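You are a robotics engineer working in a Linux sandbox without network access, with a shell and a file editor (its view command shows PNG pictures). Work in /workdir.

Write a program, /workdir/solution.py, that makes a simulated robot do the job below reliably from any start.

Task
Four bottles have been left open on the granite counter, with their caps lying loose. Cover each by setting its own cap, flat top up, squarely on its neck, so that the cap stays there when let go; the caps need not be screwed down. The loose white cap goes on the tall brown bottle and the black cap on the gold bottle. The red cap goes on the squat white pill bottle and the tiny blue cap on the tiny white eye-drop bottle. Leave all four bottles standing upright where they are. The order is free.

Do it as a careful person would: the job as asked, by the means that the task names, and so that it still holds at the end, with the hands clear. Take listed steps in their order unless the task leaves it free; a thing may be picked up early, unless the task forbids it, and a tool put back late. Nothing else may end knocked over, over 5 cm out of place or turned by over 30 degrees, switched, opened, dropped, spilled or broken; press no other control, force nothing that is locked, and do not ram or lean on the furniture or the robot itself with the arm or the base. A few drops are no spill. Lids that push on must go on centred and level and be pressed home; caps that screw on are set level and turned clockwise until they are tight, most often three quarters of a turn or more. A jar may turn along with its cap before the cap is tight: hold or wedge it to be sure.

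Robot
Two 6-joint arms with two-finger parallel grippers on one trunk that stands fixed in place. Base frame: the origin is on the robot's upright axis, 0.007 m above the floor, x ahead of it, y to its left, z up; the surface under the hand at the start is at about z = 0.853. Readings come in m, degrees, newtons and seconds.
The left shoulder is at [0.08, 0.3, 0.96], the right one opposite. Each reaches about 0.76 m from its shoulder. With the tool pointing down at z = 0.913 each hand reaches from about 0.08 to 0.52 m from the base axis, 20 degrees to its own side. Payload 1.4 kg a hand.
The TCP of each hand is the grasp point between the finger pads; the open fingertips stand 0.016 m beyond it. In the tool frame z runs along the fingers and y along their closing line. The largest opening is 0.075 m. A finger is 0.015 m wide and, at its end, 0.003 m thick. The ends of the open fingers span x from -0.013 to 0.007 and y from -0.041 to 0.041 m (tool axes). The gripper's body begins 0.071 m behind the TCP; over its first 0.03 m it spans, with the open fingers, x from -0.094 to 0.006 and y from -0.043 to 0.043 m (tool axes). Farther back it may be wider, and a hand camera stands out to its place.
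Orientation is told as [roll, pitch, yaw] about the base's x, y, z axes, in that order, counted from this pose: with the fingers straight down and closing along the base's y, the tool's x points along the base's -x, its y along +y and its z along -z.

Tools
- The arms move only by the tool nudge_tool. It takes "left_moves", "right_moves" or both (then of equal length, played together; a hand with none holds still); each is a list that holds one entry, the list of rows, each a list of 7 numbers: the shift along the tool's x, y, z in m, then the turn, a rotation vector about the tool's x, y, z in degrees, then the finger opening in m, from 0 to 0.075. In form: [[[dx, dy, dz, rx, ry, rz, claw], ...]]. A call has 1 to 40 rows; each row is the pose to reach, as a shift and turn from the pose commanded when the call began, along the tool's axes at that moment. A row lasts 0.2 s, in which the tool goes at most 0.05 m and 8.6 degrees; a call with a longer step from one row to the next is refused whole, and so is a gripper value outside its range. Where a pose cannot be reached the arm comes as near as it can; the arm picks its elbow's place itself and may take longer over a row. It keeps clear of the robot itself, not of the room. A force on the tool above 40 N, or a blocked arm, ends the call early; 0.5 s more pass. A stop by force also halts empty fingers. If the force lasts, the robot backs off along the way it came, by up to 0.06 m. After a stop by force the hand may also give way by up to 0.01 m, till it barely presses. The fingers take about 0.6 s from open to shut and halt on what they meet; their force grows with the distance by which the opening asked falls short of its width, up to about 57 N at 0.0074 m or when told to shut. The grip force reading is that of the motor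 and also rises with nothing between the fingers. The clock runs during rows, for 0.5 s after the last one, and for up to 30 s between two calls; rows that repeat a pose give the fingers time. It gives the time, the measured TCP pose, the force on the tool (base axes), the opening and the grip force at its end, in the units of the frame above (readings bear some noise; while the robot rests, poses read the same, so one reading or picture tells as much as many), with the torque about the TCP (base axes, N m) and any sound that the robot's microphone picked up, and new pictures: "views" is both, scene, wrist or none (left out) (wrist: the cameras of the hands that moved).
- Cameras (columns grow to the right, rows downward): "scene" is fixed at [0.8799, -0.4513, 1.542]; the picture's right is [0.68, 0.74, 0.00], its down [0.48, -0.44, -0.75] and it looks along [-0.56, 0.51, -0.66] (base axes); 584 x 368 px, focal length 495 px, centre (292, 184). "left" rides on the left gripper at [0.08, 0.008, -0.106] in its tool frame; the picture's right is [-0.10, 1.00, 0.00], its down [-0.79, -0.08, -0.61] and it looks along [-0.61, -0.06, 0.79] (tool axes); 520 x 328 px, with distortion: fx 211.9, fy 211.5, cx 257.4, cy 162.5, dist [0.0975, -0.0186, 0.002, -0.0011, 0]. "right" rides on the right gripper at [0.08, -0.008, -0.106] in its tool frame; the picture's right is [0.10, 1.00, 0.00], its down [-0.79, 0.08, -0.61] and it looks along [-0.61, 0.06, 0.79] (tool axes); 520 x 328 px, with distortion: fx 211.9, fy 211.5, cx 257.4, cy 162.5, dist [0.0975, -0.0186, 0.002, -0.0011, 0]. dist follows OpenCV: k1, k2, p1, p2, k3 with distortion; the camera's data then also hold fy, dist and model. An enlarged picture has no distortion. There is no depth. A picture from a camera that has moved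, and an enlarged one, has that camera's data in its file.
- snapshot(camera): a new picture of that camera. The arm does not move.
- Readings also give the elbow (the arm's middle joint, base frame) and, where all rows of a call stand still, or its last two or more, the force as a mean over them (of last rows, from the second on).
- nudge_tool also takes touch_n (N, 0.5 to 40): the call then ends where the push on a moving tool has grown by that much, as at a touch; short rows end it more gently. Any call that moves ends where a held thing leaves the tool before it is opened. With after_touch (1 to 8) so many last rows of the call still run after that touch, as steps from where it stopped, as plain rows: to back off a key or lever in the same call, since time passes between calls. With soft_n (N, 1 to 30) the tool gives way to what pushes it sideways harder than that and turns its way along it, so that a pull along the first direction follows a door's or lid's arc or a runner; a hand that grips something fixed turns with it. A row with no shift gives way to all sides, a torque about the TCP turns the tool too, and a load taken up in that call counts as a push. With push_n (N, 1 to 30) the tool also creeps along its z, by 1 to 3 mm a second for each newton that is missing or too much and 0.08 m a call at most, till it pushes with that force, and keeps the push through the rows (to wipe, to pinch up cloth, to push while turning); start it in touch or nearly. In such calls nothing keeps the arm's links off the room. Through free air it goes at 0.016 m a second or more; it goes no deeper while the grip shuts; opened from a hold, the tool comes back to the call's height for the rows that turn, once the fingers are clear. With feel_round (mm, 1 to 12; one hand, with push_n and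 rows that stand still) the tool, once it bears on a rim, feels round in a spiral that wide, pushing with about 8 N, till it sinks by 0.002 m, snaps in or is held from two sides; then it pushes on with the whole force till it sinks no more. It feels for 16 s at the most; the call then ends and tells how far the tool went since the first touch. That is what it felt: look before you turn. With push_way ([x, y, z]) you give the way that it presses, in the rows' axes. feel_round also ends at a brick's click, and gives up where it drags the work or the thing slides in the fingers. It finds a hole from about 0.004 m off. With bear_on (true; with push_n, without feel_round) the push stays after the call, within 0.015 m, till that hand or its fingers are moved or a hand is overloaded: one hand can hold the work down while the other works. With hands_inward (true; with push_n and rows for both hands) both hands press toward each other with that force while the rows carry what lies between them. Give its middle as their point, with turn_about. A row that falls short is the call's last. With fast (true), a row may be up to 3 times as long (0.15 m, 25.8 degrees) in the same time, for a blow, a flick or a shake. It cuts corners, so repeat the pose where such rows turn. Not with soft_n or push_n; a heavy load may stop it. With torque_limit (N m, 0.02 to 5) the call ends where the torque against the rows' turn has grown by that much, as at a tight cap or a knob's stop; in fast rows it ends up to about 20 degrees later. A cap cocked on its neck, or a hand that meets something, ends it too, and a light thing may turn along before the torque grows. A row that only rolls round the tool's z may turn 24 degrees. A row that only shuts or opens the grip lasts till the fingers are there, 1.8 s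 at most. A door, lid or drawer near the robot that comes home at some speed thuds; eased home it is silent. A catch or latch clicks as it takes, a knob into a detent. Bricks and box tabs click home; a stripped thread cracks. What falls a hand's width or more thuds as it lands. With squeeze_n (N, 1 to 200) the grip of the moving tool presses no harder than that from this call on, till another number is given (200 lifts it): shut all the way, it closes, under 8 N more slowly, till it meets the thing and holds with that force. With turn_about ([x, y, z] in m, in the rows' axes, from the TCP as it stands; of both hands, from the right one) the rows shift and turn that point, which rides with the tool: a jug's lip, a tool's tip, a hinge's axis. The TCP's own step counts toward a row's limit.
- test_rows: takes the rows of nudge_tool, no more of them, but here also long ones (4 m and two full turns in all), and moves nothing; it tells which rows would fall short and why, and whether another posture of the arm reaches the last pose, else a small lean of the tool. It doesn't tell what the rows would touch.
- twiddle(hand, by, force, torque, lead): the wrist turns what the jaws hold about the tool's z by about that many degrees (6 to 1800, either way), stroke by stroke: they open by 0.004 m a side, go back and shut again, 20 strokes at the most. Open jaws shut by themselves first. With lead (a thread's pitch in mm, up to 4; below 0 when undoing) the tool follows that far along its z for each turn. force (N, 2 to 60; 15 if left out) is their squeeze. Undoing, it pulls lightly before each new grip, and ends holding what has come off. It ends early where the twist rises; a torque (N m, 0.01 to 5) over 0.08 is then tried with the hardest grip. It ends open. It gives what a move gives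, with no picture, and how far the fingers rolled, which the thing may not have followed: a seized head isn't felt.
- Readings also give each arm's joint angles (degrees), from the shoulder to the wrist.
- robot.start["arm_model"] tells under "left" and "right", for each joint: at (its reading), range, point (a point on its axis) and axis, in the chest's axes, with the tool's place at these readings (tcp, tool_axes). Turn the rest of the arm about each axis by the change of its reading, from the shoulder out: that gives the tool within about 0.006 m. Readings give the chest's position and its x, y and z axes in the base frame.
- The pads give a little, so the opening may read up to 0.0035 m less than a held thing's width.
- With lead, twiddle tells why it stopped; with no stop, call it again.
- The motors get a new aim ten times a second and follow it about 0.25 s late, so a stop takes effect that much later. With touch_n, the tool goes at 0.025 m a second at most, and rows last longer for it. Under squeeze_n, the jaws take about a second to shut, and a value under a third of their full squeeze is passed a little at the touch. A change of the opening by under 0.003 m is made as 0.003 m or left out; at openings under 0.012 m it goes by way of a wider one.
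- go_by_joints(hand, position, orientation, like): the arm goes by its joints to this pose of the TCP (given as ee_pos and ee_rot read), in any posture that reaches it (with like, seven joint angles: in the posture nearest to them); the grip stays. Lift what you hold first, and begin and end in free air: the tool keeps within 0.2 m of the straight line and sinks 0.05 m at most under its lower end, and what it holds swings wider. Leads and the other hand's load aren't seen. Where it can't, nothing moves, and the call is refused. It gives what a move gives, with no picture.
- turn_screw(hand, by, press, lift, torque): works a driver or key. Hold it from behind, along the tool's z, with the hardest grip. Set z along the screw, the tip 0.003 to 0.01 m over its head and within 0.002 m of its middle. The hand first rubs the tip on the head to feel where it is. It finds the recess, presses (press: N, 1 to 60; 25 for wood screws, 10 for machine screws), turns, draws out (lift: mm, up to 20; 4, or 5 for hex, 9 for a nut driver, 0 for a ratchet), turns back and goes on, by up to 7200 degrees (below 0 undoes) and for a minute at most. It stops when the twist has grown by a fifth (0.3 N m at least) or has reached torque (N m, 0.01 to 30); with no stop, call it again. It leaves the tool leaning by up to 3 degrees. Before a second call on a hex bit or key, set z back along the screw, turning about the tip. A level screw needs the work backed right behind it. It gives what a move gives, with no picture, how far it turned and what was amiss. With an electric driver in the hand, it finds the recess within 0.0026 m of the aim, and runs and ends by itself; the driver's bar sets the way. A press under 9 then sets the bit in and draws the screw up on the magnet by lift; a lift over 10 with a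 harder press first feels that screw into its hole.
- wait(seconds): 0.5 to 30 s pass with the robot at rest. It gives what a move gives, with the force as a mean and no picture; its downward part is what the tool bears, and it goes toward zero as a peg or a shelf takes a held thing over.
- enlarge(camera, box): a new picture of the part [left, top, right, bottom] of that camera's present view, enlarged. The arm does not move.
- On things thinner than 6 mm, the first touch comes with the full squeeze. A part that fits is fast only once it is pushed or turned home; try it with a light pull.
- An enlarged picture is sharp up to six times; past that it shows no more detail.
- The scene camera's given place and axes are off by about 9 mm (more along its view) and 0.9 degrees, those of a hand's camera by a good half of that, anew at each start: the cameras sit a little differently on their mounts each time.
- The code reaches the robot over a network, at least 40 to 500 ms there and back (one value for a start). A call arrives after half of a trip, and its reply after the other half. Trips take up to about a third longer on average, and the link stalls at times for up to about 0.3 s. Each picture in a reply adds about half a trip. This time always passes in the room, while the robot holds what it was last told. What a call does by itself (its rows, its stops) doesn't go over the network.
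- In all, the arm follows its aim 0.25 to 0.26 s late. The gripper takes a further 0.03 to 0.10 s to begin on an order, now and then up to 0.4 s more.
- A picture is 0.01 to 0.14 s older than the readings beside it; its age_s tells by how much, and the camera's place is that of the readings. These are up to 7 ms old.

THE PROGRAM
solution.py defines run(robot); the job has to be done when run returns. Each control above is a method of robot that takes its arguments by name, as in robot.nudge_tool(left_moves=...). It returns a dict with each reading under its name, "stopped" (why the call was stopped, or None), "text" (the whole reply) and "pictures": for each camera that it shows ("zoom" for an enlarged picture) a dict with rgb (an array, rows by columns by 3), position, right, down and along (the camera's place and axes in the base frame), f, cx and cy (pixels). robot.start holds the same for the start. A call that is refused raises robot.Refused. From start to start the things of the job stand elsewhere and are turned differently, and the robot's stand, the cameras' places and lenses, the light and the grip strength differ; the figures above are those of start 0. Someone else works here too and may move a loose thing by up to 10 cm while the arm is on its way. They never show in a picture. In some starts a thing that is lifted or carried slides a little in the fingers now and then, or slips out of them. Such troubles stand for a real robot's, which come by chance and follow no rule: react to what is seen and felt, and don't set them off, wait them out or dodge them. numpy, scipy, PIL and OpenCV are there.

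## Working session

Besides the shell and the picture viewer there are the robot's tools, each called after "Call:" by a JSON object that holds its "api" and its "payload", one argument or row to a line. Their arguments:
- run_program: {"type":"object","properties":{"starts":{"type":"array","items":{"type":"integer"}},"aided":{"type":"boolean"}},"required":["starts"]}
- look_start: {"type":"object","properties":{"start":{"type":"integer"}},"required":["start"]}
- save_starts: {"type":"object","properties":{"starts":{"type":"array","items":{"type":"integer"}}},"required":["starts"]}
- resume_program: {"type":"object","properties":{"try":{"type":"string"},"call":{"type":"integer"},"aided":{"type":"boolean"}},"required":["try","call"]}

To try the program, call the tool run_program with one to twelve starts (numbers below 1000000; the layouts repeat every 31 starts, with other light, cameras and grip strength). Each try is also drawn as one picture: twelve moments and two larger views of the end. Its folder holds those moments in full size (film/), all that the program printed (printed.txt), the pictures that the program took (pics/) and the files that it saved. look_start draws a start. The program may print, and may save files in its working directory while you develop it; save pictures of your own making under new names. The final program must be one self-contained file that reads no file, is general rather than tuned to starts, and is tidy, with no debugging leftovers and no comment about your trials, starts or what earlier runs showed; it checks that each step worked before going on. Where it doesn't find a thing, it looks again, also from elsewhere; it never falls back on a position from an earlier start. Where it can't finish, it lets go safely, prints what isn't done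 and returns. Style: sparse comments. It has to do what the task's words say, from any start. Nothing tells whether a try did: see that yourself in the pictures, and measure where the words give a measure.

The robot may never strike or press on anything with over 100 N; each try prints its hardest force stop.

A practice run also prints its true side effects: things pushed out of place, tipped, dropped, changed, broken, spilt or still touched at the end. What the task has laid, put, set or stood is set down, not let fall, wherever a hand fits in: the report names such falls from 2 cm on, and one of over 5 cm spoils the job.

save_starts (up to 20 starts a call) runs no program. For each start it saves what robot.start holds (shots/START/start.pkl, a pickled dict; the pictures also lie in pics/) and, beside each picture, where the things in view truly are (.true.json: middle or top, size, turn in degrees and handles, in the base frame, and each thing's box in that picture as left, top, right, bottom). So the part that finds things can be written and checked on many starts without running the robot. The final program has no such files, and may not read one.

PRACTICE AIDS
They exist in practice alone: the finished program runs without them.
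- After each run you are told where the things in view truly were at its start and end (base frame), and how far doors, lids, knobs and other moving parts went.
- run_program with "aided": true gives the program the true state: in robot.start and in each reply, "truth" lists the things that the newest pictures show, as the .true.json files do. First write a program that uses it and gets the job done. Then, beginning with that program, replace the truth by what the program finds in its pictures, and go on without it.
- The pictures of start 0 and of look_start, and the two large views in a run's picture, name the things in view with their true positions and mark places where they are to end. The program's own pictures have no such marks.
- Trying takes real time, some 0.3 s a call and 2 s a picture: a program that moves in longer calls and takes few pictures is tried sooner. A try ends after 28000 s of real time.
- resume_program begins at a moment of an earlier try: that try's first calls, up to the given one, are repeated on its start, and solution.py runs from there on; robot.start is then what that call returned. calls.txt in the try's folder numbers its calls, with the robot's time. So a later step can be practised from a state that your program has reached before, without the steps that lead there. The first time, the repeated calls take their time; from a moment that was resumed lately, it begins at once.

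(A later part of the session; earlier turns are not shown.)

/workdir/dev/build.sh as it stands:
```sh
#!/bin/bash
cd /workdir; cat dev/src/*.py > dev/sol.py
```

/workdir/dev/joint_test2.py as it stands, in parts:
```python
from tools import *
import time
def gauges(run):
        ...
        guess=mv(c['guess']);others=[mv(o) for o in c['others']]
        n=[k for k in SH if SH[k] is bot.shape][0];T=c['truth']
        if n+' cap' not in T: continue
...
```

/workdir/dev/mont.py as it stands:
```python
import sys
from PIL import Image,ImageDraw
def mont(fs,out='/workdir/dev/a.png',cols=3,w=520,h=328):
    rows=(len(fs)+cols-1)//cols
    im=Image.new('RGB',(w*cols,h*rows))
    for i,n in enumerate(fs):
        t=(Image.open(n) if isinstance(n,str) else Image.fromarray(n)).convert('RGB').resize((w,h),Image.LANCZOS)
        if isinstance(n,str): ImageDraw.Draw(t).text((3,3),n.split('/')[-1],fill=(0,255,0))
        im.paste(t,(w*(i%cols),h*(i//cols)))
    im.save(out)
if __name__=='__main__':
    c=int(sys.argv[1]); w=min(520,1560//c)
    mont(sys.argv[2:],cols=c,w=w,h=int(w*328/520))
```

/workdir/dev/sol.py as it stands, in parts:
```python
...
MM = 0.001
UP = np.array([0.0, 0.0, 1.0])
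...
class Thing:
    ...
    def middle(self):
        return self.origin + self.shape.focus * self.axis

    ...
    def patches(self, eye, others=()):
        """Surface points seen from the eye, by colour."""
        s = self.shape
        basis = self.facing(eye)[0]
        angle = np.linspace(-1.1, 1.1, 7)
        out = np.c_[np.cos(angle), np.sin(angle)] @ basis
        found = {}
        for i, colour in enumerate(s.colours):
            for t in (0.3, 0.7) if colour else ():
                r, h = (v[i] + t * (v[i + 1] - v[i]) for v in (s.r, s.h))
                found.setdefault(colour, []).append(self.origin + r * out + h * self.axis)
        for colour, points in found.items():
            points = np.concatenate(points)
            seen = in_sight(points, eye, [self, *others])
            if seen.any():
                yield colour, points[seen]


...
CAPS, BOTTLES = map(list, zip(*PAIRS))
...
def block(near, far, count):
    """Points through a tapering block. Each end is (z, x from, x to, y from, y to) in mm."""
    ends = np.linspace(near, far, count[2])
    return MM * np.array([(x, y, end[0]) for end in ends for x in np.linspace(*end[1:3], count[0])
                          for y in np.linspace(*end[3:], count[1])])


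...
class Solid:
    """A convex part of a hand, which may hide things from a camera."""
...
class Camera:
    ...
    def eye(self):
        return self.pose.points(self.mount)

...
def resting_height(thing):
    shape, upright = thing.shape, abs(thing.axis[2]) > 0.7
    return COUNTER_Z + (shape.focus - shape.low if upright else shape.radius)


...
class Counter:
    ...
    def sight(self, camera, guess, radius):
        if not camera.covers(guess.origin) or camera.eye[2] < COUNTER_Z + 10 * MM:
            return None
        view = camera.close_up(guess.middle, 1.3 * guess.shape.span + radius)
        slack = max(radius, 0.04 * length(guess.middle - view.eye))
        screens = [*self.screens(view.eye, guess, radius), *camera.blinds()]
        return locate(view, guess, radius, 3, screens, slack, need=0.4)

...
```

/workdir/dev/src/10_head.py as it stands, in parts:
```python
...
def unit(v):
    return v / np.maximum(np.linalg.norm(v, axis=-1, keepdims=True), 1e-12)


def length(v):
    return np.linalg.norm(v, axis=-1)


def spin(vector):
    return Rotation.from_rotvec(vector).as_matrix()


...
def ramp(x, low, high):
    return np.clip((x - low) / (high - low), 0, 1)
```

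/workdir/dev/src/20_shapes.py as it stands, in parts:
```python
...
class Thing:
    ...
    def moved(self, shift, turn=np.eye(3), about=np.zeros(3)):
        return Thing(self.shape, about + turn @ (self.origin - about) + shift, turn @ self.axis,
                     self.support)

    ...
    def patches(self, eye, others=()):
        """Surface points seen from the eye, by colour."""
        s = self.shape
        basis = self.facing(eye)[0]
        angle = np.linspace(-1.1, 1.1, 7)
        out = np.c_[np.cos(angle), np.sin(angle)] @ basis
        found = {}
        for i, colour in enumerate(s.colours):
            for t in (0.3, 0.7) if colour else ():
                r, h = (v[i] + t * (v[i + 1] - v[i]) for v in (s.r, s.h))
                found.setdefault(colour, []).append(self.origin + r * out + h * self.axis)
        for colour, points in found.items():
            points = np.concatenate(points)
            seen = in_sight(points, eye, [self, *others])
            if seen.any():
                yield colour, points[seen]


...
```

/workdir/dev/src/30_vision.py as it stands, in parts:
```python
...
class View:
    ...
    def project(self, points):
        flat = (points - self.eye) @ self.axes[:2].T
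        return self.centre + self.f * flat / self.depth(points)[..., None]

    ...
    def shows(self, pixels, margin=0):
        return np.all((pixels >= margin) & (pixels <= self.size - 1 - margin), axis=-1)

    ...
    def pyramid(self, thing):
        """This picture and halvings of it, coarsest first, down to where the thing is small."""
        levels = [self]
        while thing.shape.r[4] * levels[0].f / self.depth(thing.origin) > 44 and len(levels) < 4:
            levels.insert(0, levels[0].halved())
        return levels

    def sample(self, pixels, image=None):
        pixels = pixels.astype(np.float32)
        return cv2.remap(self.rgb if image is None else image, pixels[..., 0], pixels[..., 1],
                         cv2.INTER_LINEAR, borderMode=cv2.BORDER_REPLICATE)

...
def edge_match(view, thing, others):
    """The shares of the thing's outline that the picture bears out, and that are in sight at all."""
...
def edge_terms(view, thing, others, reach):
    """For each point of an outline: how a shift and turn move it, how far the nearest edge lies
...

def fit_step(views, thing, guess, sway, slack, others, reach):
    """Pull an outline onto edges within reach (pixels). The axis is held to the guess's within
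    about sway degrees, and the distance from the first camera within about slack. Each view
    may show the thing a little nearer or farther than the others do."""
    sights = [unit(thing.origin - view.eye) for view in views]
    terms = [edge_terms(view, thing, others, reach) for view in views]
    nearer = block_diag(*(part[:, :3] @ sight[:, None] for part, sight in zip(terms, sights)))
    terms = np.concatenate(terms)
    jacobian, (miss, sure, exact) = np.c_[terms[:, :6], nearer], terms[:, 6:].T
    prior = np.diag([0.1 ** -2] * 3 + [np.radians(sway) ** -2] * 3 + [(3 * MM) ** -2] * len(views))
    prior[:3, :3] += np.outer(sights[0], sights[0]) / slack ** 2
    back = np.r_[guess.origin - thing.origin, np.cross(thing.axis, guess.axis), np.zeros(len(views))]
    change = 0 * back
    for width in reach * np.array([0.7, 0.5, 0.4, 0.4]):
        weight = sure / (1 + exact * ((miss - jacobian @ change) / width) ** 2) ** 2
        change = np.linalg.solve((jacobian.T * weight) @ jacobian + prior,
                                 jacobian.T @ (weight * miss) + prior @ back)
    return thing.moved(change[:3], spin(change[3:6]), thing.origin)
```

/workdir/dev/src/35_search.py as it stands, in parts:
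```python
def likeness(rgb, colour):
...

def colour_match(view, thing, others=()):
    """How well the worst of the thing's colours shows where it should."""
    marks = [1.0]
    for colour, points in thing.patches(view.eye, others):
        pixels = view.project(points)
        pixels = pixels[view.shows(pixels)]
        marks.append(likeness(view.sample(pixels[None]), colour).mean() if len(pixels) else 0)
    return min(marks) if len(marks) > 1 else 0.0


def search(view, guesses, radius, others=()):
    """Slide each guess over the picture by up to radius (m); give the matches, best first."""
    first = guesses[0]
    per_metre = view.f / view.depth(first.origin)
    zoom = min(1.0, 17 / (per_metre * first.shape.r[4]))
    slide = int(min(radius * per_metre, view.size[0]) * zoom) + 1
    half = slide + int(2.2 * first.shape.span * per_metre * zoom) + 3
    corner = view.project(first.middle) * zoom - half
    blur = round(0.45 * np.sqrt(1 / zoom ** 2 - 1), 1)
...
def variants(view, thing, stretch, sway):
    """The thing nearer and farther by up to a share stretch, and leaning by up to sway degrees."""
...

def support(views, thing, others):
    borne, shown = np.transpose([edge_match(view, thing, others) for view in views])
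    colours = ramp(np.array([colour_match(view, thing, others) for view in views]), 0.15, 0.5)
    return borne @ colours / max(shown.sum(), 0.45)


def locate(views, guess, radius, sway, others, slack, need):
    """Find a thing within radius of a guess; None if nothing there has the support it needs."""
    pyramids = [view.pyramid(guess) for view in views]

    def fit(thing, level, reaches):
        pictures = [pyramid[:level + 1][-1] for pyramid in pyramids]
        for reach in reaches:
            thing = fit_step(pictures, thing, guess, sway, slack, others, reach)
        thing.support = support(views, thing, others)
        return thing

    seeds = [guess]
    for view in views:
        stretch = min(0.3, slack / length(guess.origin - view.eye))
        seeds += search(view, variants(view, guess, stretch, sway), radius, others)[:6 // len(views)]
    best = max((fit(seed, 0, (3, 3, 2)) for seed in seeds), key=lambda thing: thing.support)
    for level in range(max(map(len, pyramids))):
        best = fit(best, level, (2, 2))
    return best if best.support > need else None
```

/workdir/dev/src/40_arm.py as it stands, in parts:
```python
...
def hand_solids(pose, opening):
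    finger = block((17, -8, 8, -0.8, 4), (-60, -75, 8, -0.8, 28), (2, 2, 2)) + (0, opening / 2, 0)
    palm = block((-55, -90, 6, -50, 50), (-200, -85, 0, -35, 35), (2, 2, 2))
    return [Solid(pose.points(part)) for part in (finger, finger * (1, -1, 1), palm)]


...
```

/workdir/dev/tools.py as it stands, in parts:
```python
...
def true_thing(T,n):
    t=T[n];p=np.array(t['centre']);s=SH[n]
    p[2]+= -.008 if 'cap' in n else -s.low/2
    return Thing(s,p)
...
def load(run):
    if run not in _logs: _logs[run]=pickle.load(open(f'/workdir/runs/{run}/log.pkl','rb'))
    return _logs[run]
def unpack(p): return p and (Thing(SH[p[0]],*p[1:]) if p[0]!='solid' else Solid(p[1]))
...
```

View /workdir/dev/a.png

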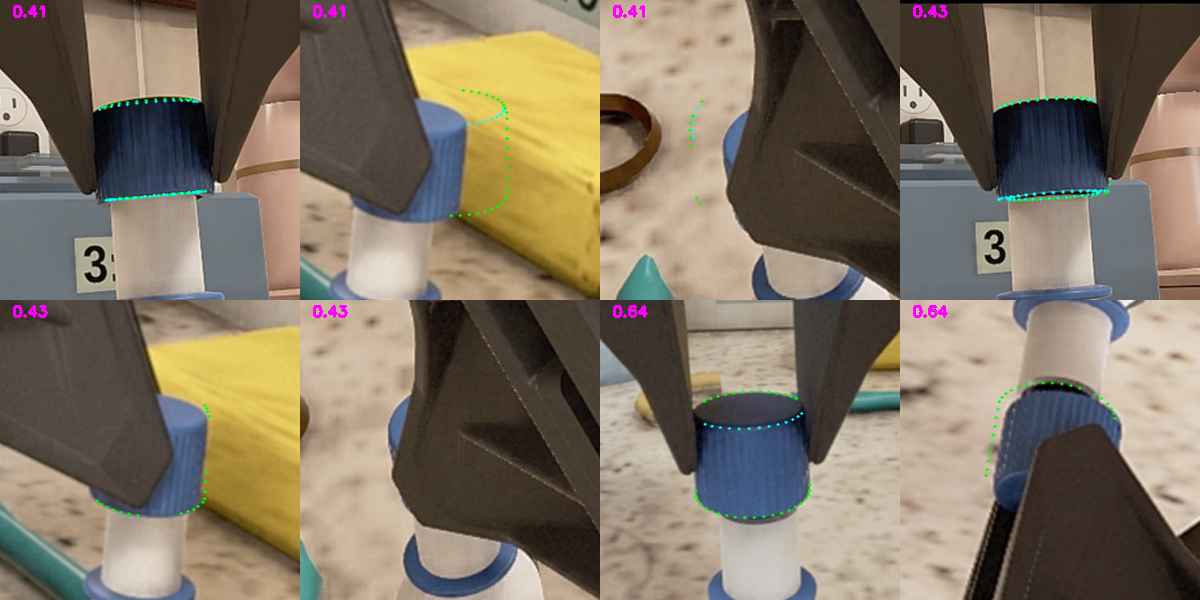

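```bash
cd /workdir/dev && python - <<'EOF'
def sub(f,a,b):
    s=open(f).read(); assert a in s,(f,a); open(f,'w').write(s.replace(a,b,1))
f='src/30_vision.py'
s=open(f).read()
i=s.index('def fit_step(')
s=s[:i]+'''def fit(views, thing, guess, sway, slack, others, reaches):
    """Pull an outline onto edges within reach (pixels). The axis is held to the guess's within
    about sway degrees, and the distance from the first camera within about slack. A view may show
    the thing a little nearer or farther than it is, so this also gives it as each view shows it."""
    sights = unit(thing.origin - np.array([view.eye for view in views]))
    prior = np.diag([0.1 ** -2] * 3 + [np.radians(sway) ** -2] * 3 + [(2 * MM) ** -2] * len(views))
    prior[:3, :3] += np.outer(sights[0], sights[0]) / slack ** 2
    farther, shown = np.zeros(len(views)), [thing] * len(views)
    for reach in reaches:
        terms = [edge_terms(view, image, others, reach) for view, image in zip(views, shown)]
        shrink = block_diag(*(part[:, :3] @ sight[:, None] for part, sight in zip(terms, sights)))
        terms = np.concatenate(terms)
        jacobian, (miss, sure, exact) = np.c_[terms[:, :6], shrink], terms[:, 6:].T
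        back = np.r_[guess.origin - thing.origin, np.cross(thing.axis, guess.axis), -farther]
        change = 0 * back
        for width in reach * np.array([0.7, 0.5, 0.4, 0.4]):
            weight = sure / (1 + exact * ((miss - jacobian @ change) / width) ** 2) ** 2
            change = np.linalg.solve((jacobian.T * weight) @ jacobian + prior,
                                     jacobian.T @ (weight * miss) + prior @ back)
        thing, farther = thing.moved(change[:3], spin(change[3:6]), thing.origin), farther + change[6:]
        shown = [thing.moved(shift) for shift in farther[:, None] * sights]
    return thing, shown


'''
open(f,'w').write(s)
sub('src/20_shapes.py','angle = np.linspace(-1.1, 1.1, 7)','angle = np.linspace(-1.2, 1.2, 9)')
f='src/35_search.py'
s=open(f).read()
a,b=s.index('def colour_match('),s.index('def search(')
s=s[:a]+'''def support(views, shown, others):
    """How well the pictures bear out a thing's outline and the worst of its colours, up to 1."""
    marks = {}
    for view, thing in zip(views, shown):
        for colour, points in thing.patches(view.eye, others):
            pixels = view.project(points)
            marks.setdefault(colour, []).extend(likeness(view.sample(pixels[None])[0], colour)[view.shows(pixels)])
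    colours = min((np.mean(mark or 0) for mark in marks.values()), default=0)
    borne, seen = np.sum([edge_match(view, thing, others) for view, thing in zip(views, shown)], axis=0)
    return ramp(colours, 0.15, 0.5) * borne / max(seen, 0.45)


'''+s[b:]
i=s.rindex('def support(')
s=s[:i]+'''def locate(views, guess, radius, sway, others, slack, need):
    """Find a thing within radius of a guess; None if nothing there has the support it needs."""
    pyramids = [view.pyramid(guess) for view in views]

    def refine(thing, level, reaches):
        pictures = [pyramid[:level + 1][-1] for pyramid in pyramids]
        thing, shown = fit(pictures, thing, guess, sway, slack, others, reaches)
        thing.support = support(views, shown, others)
        return thing

    seeds = [guess]
    for view in views:
        stretch = min(0.3, slack / length(guess.origin - view.eye))
        seeds += search(view, variants(view, guess, stretch, sway), radius, others)[:6 // len(views)]
    best = max((refine(seed, 0, (3, 3, 2)) for seed in seeds), key=lambda thing: thing.support)
    for level in range(max(map(len, pyramids))):
        best = refine(best, level, (2, 2))
    return best if best.support > need else None


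'''
open(f,'w').write(s)
EOF
./build.sh; (python joint_test.py 3 015_start1 015_start2 015_start4 015_start7 & python joint_test.py 3 015_start12 015_start13 015_start19 015_start11; wait) 2>&1 | cut -c1-170
```

```text
015_start1 184 peroxide 3 guess err [-11.92  -3.21   0.66] err [-9.34 -1.52  0.47] tilt 3.7 4 0 s 0.28
015_start1 11 [-0.69 -0.33 -0.33] [2.75 0.54 0.56] 0.5s
015_start2 41 eye drops 3 guess err [2.52 1.51 0.59] err [ 2.79 -0.57 -1.76] tilt 0.8 1 0 s 0.53
015_start2 17 [ 0.34 -0.11 -0.33] [0.67 0.48 0.6 ] 0.3s
015_start4 20 [ 0.18 -0.18 -0.19] [0.39 0.28 0.4 ] 0.3s
015_start7 96 eye drops 2 guess err [ 4.4  -1.08 -2.59] err [ 3.58  1.   -2.5 ] tilt 0.3 0 0 s 0.59
015_start7 111 eye drops 2 guess err [ 5.22 -0.99 -1.4 ] err [ 3.37  0.61 -3.11] tilt 1.5 0 0 s 0.47
015_start7 12 [ 0.81  0.36 -0.69] [1.21 0.37 0.99] 0.4s
015_start12 16 [-0.01  0.09 -0.24] [0.42 0.33 0.36] 0.4s
015_start13 11 [ 0.12 -0.11 -0.03] [0.3  0.3  0.56] 0.3s
015_start19 309 eye drops 3 guess err [-2.27  2.    2.42] err [-5.25  3.27 -1.07] tilt 5.9 1 0 s 0.57
015_start19 321 eye drops 3 guess err [2.43 1.86 1.36] err [ 5.01 -4.59  1.54] tilt 5.8 0 0 s 0.40
015_start19 327 eye drops 3 guess err [0.75 2.63 0.96] err [ 2.76 -3.41  0.58] tilt 5.0 1 1 s 0.50
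015_start19 333 eye drops 3 guess err [ 2.72  0.32 -3.18] err [ 0.17  1.6  -0.42] tilt 3.5 2 0 s 0.64
015_start19 19 [ 0.02  0.02 -0.41] [1.7  1.38 0.68] 0.4s
015_start11 17 [-0.06  0.1  -0.3 ] [0.27 0.39 0.35] 0.1s
```

```bash
cd /workdir/dev && python - <<'EOF'
def sub(f,a,b):
    s=open(f).read(); assert a in s,(f,a); open(f,'w').write(s.replace(a,b,1))
f='src/35_search.py'
sub(f,'''    seeds = [guess]
    for view in views:
        stretch = min(0.3, slack / length(guess.origin - view.eye))
        seeds += search(view, variants(view, guess, stretch, sway), radius, others)[:6 // len(views)]
''','''    found = {}
    for view in views:
        stretch = min(0.3, slack / length(guess.origin - view.eye))
        found[view] = search(view, variants(view, guess, stretch, sway), radius, others)[:6 // len(views)]
    seeds = sum(found.values(), [guess])
    for pair in itertools.combinations(views, 2):
        rays = [(view.eye, found[view][0].middle) for view in pair]
        seeds.append(guess.moved(crossing(rays, guess.middle) - guess.middle))
''')
sub(f,'''def locate(''','''def crossing(rays, near):
    """The point closest to rays that are each given by two points."""
    across = [np.cross(unit(end - start), np.eye(3)) for start, end in rays]
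    misses = [matrix @ (end - near) for matrix, (_, end) in zip(across, rays)]
    return near + np.linalg.lstsq(np.concatenate(across), np.concatenate(misses), rcond=0.1)[0]


def locate(''')
EOF
./build.sh; (python joint_test.py 3 015_start1 015_start2 015_start4 015_start7 & python joint_test.py 3 015_start12 015_start13 015_start19 015_start11; wait) 2>&1 | cut -c1-170
```

```text
015_start1 184 peroxide 3 guess err [-11.92  -3.21   0.66] err [-9.34 -1.52  0.47] tilt 3.7 4 0 s 0.28
015_start1 11 [-0.69 -0.33 -0.33] [2.75 0.54 0.56] 0.6s
015_start2 17 [ 0.16 -0.08 -0.23] [0.29 0.47 0.49] 0.3s
015_start4 20 [ 0.16 -0.21 -0.18] [0.39 0.24 0.38] 0.4s
015_start7 12 [ 0.2   0.24 -0.33] [0.29 0.31 0.29] 0.4s
015_start12 16 [-0.01  0.09 -0.24] [0.42 0.33 0.36] 0.4s
015_start13 11 [ 0.12 -0.11 -0.03] [0.3  0.3  0.56] 0.3s
015_start19 309 eye drops 3 guess err [-2.27  2.    2.42] err [-5.25  3.27 -1.07] tilt 5.9 1 0 s 0.57
015_start19 321 eye drops 3 guess err [2.43 1.86 1.36] err [ 5.01 -4.59  1.54] tilt 5.8 0 0 s 0.40
015_start19 327 eye drops 3 guess err [0.75 2.63 0.96] err [ 2.76 -3.41  0.58] tilt 5.0 1 1 s 0.50
015_start19 19 [-0.   -0.06 -0.37] [1.7  1.33 0.69] 0.4s
015_start11 17 [-0.06  0.1  -0.3 ] [0.27 0.39 0.35] 0.2s
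```

```bash
cd /workdir/dev && python - <<'EOF'
s=open('joint_test.py').read()
s=s.replace("        n=[k for","""        F=[o for o in others if isinstance(o,Solid)];old=block((17,-8,8,-0.8,4),(-60,-75,8,-0.8,28),(2,2,2));new=eval(os.environ['FB'])
        others=[o for o in others if o not in F[:2]]+[Solid(np.c_[new,np.ones(8)]@np.linalg.lstsq(np.c_[old,np.ones(8)],f.corners,rcond=None)[0]) for f in F[:2]]
        n=[k for""").replace("import time","import time,os")
open('joint_test2.py','w').write(s)
EOF
(FB="block((15.5,-5,5.5,-0.8,4),(-60,-75,7,-0.8,28),(2,2,2))" python joint_test2.py 3 015_start19 015_start7 015_start4 > /tmp/a & FB="block((15.5,-5,5.5,0.5,4),(-60,-75,7,0.5,28),(2,2,2))" python joint_test2.py 3 015_start19 015_start7 015_start4 >/tmp/b; wait); cat /tmp/a /tmp/b | cut -c1-170
```

```text
015_start19 345 eye drops 2 guess err [-6.63  6.65  1.56] err [-0.93 -0.04 -0.54] tilt 2.0 2 2 s 0.50
015_start19 19 [-0.02  0.02 -0.37] [0.46 0.35 0.46] 0.4s
015_start7 12 [ 0.22  0.25 -0.33] [0.27 0.31 0.3 ] 0.5s
015_start4 20 [ 0.14 -0.23 -0.18] [0.38 0.24 0.38] 0.4s
015_start19 345 eye drops 2 guess err [-6.63  6.65  1.56] err [-0.92 -0.02 -0.54] tilt 2.0 2 2 s 0.45
015_start19 19 [-0.02  0.01 -0.37] [0.46 0.34 0.47] 0.4s
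015_start7 12 [ 0.23  0.26 -0.33] [0.28 0.32 0.29] 0.5s
015_start4 20 [ 0.14 -0.24 -0.18] [0.39 0.25 0.37] 0.5s
```

```bash
cd /workdir/dev && sed -i 's/block((17, -8, 8, -0.8, 4), (-60, -75, 8, -0.8, 28)/block((15.5, -5, 5.5, -0.8, 4), (-60, -75, 7, -0.8, 28)/' src/40_arm.py && ./build.sh && cat > level_test.py <<'EOF'
from tools import *
import os
data={}
for run in sorted(os.listdir('../runs')):
    if run[:3] not in ('010','015','009') : continue
    D=load(run);S={}
    for l in D['locs'][:20]:
        v=D['views'][l['view']]
        if v[6]=='scene' and l['res'][3]>S.get(l['res'][0],(0,0,0,.55))[3]: S[l['res'][0]]=l['res'];eye=v[2];T=l['truth']
    data[run]=(eye,{k:unpack(v) for k,v in S.items() if k in T},T)
def err(P,Q):
    P=P[:,:2]-P[:,:2].mean(0);Q=Q[:,:2]-Q[:,:2].mean(0)
    a=np.arctan2((P[:,0]*Q[:,1]-P[:,1]*Q[:,0]).sum(),(P*Q).sum())
    return 1000*np.sqrt(((P@spin(a*UP)[:2,:2].T-Q)**2).sum(1).mean())
def place(eye,t):
    sight=t.middle-eye;drop=resting_height(t)-t.middle[2]
    return t.middle+sight*drop*sight[2]/(sight[2]**2+.12**2)
B={}
for run,(eye,S,T) in data.items():
    Q=np.array([true_thing(T,k).middle for k in S]);o=[err(np.array([place(eye,t) for t in S.values()]),Q)]
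    ratio=np.array([length(t.middle-eye) for t in S.values()])/length(Q-eye)
    for k,r in zip(S,ratio): B.setdefault(k,[]).append(100*(r-ratio.mean()))
    for sa,sd in ((.5,.01),(1,.01),(100,.01),(1,.02)):
        rows=[np.c_[np.diag([1/.015,1/.017,1/.017]),np.zeros(3)]]
        for t in S.values():
            x,y,z=t.middle-eye
            rows.append(np.array([[1,y,-x,resting_height(t)-t.middle[2]]])/(sd*z))
            if t.shape in BOTTLES: rows.append(np.array([[0,1,0,t.axis[1]],[0,0,-1,t.axis[0]]])/np.radians(sa))
        A=np.concatenate(rows);rise,*w=np.linalg.lstsq(A[:,:3],A[:,3],rcond=None)[0]
        o.append(err(np.array([place(eye+rise*UP,t.moved(rise*UP,spin([*w,0]),eye)) for t in S.values()]),Q))
    print(run,len(S),np.array(o),'%.3f'%ratio.mean())
for k,v in B.items(): print(k,'%.1f %.1f'%(np.mean(v),np.std(v)),end='; ')
EOF
python level_test.py
```

```text
009_start5 8 [4.38 4.22 3.55 2.1  3.79] 1.001
010_start0 8 [3.23 3.18 2.79 1.98 3.12] 0.982
010_start1 8 [2.45 4.38 3.66 2.29 4.16] 0.998
010_start19 8 [1.6  1.44 1.39 1.56 1.66] 0.989Traceback (most recent call last):
  File "/workdir/dev/level_test.py", line 20, in <module>
    Q=np.array([true_thing(T,k).middle for k in S]);o=[err(np.array([place(eye,t) for t in S.values()]),Q)]
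                                                       ~~~^^^^^^^^^^^^^^^^^^^^^^^^^^^^^^^^^^^^^^^^^^^^^^^^
  File "/workdir/dev/level_test.py", line 12, in err
    P=P[:,:2]-P[:,:2].mean(0);Q=Q[:,:2]-Q[:,:2].mean(0)
      ~^^^^^^
IndexError: too many indices for array: array is 1-dimensional, but 2 were indexed
```

```bash
cd /workdir/dev && sed -i 's/^    data\[run\]=/    if S: data[run]=/' level_test.py && python level_test.py | tail -n +5
```

```text
010_start8 8 [3.18 2.45 2.28 2.12 2.54] 0.999
010_start9 8 [2.32 1.56 1.15 1.71 1.28] 0.995
015_start1 8 [2.45 4.43 3.75 2.43 4.22] 0.998
015_start11 8 [1.48 2.38 2.14 1.87 2.15] 0.979
015_start12 7 [ 4.48  4.55  4.34 10.94  4.5 ] 1.029
015_start13 8 [4.16 1.57 1.58 1.98 1.3 ] 0.975
015_start19 8 [1.58 1.81 1.64 1.6  2.02] 0.989
015_start2 8 [3.68 2.43 1.73 1.24 2.08] 0.988
015_start4 8 [2.79 2.69 1.9  0.75 2.53] 0.995
015_start7 8 [9.93 0.74 0.82 1.03 0.69] 0.997
peroxide 0.8 0.4; fish oil -1.1 1.0; pain relief -0.1 1.3; eye drops -1.4 0.8; peroxide cap 1.6 3.9; fish oil cap -0.7 0.3; pain relief cap 0.8 0.8; eye drops cap 0.1 0.9; 
```

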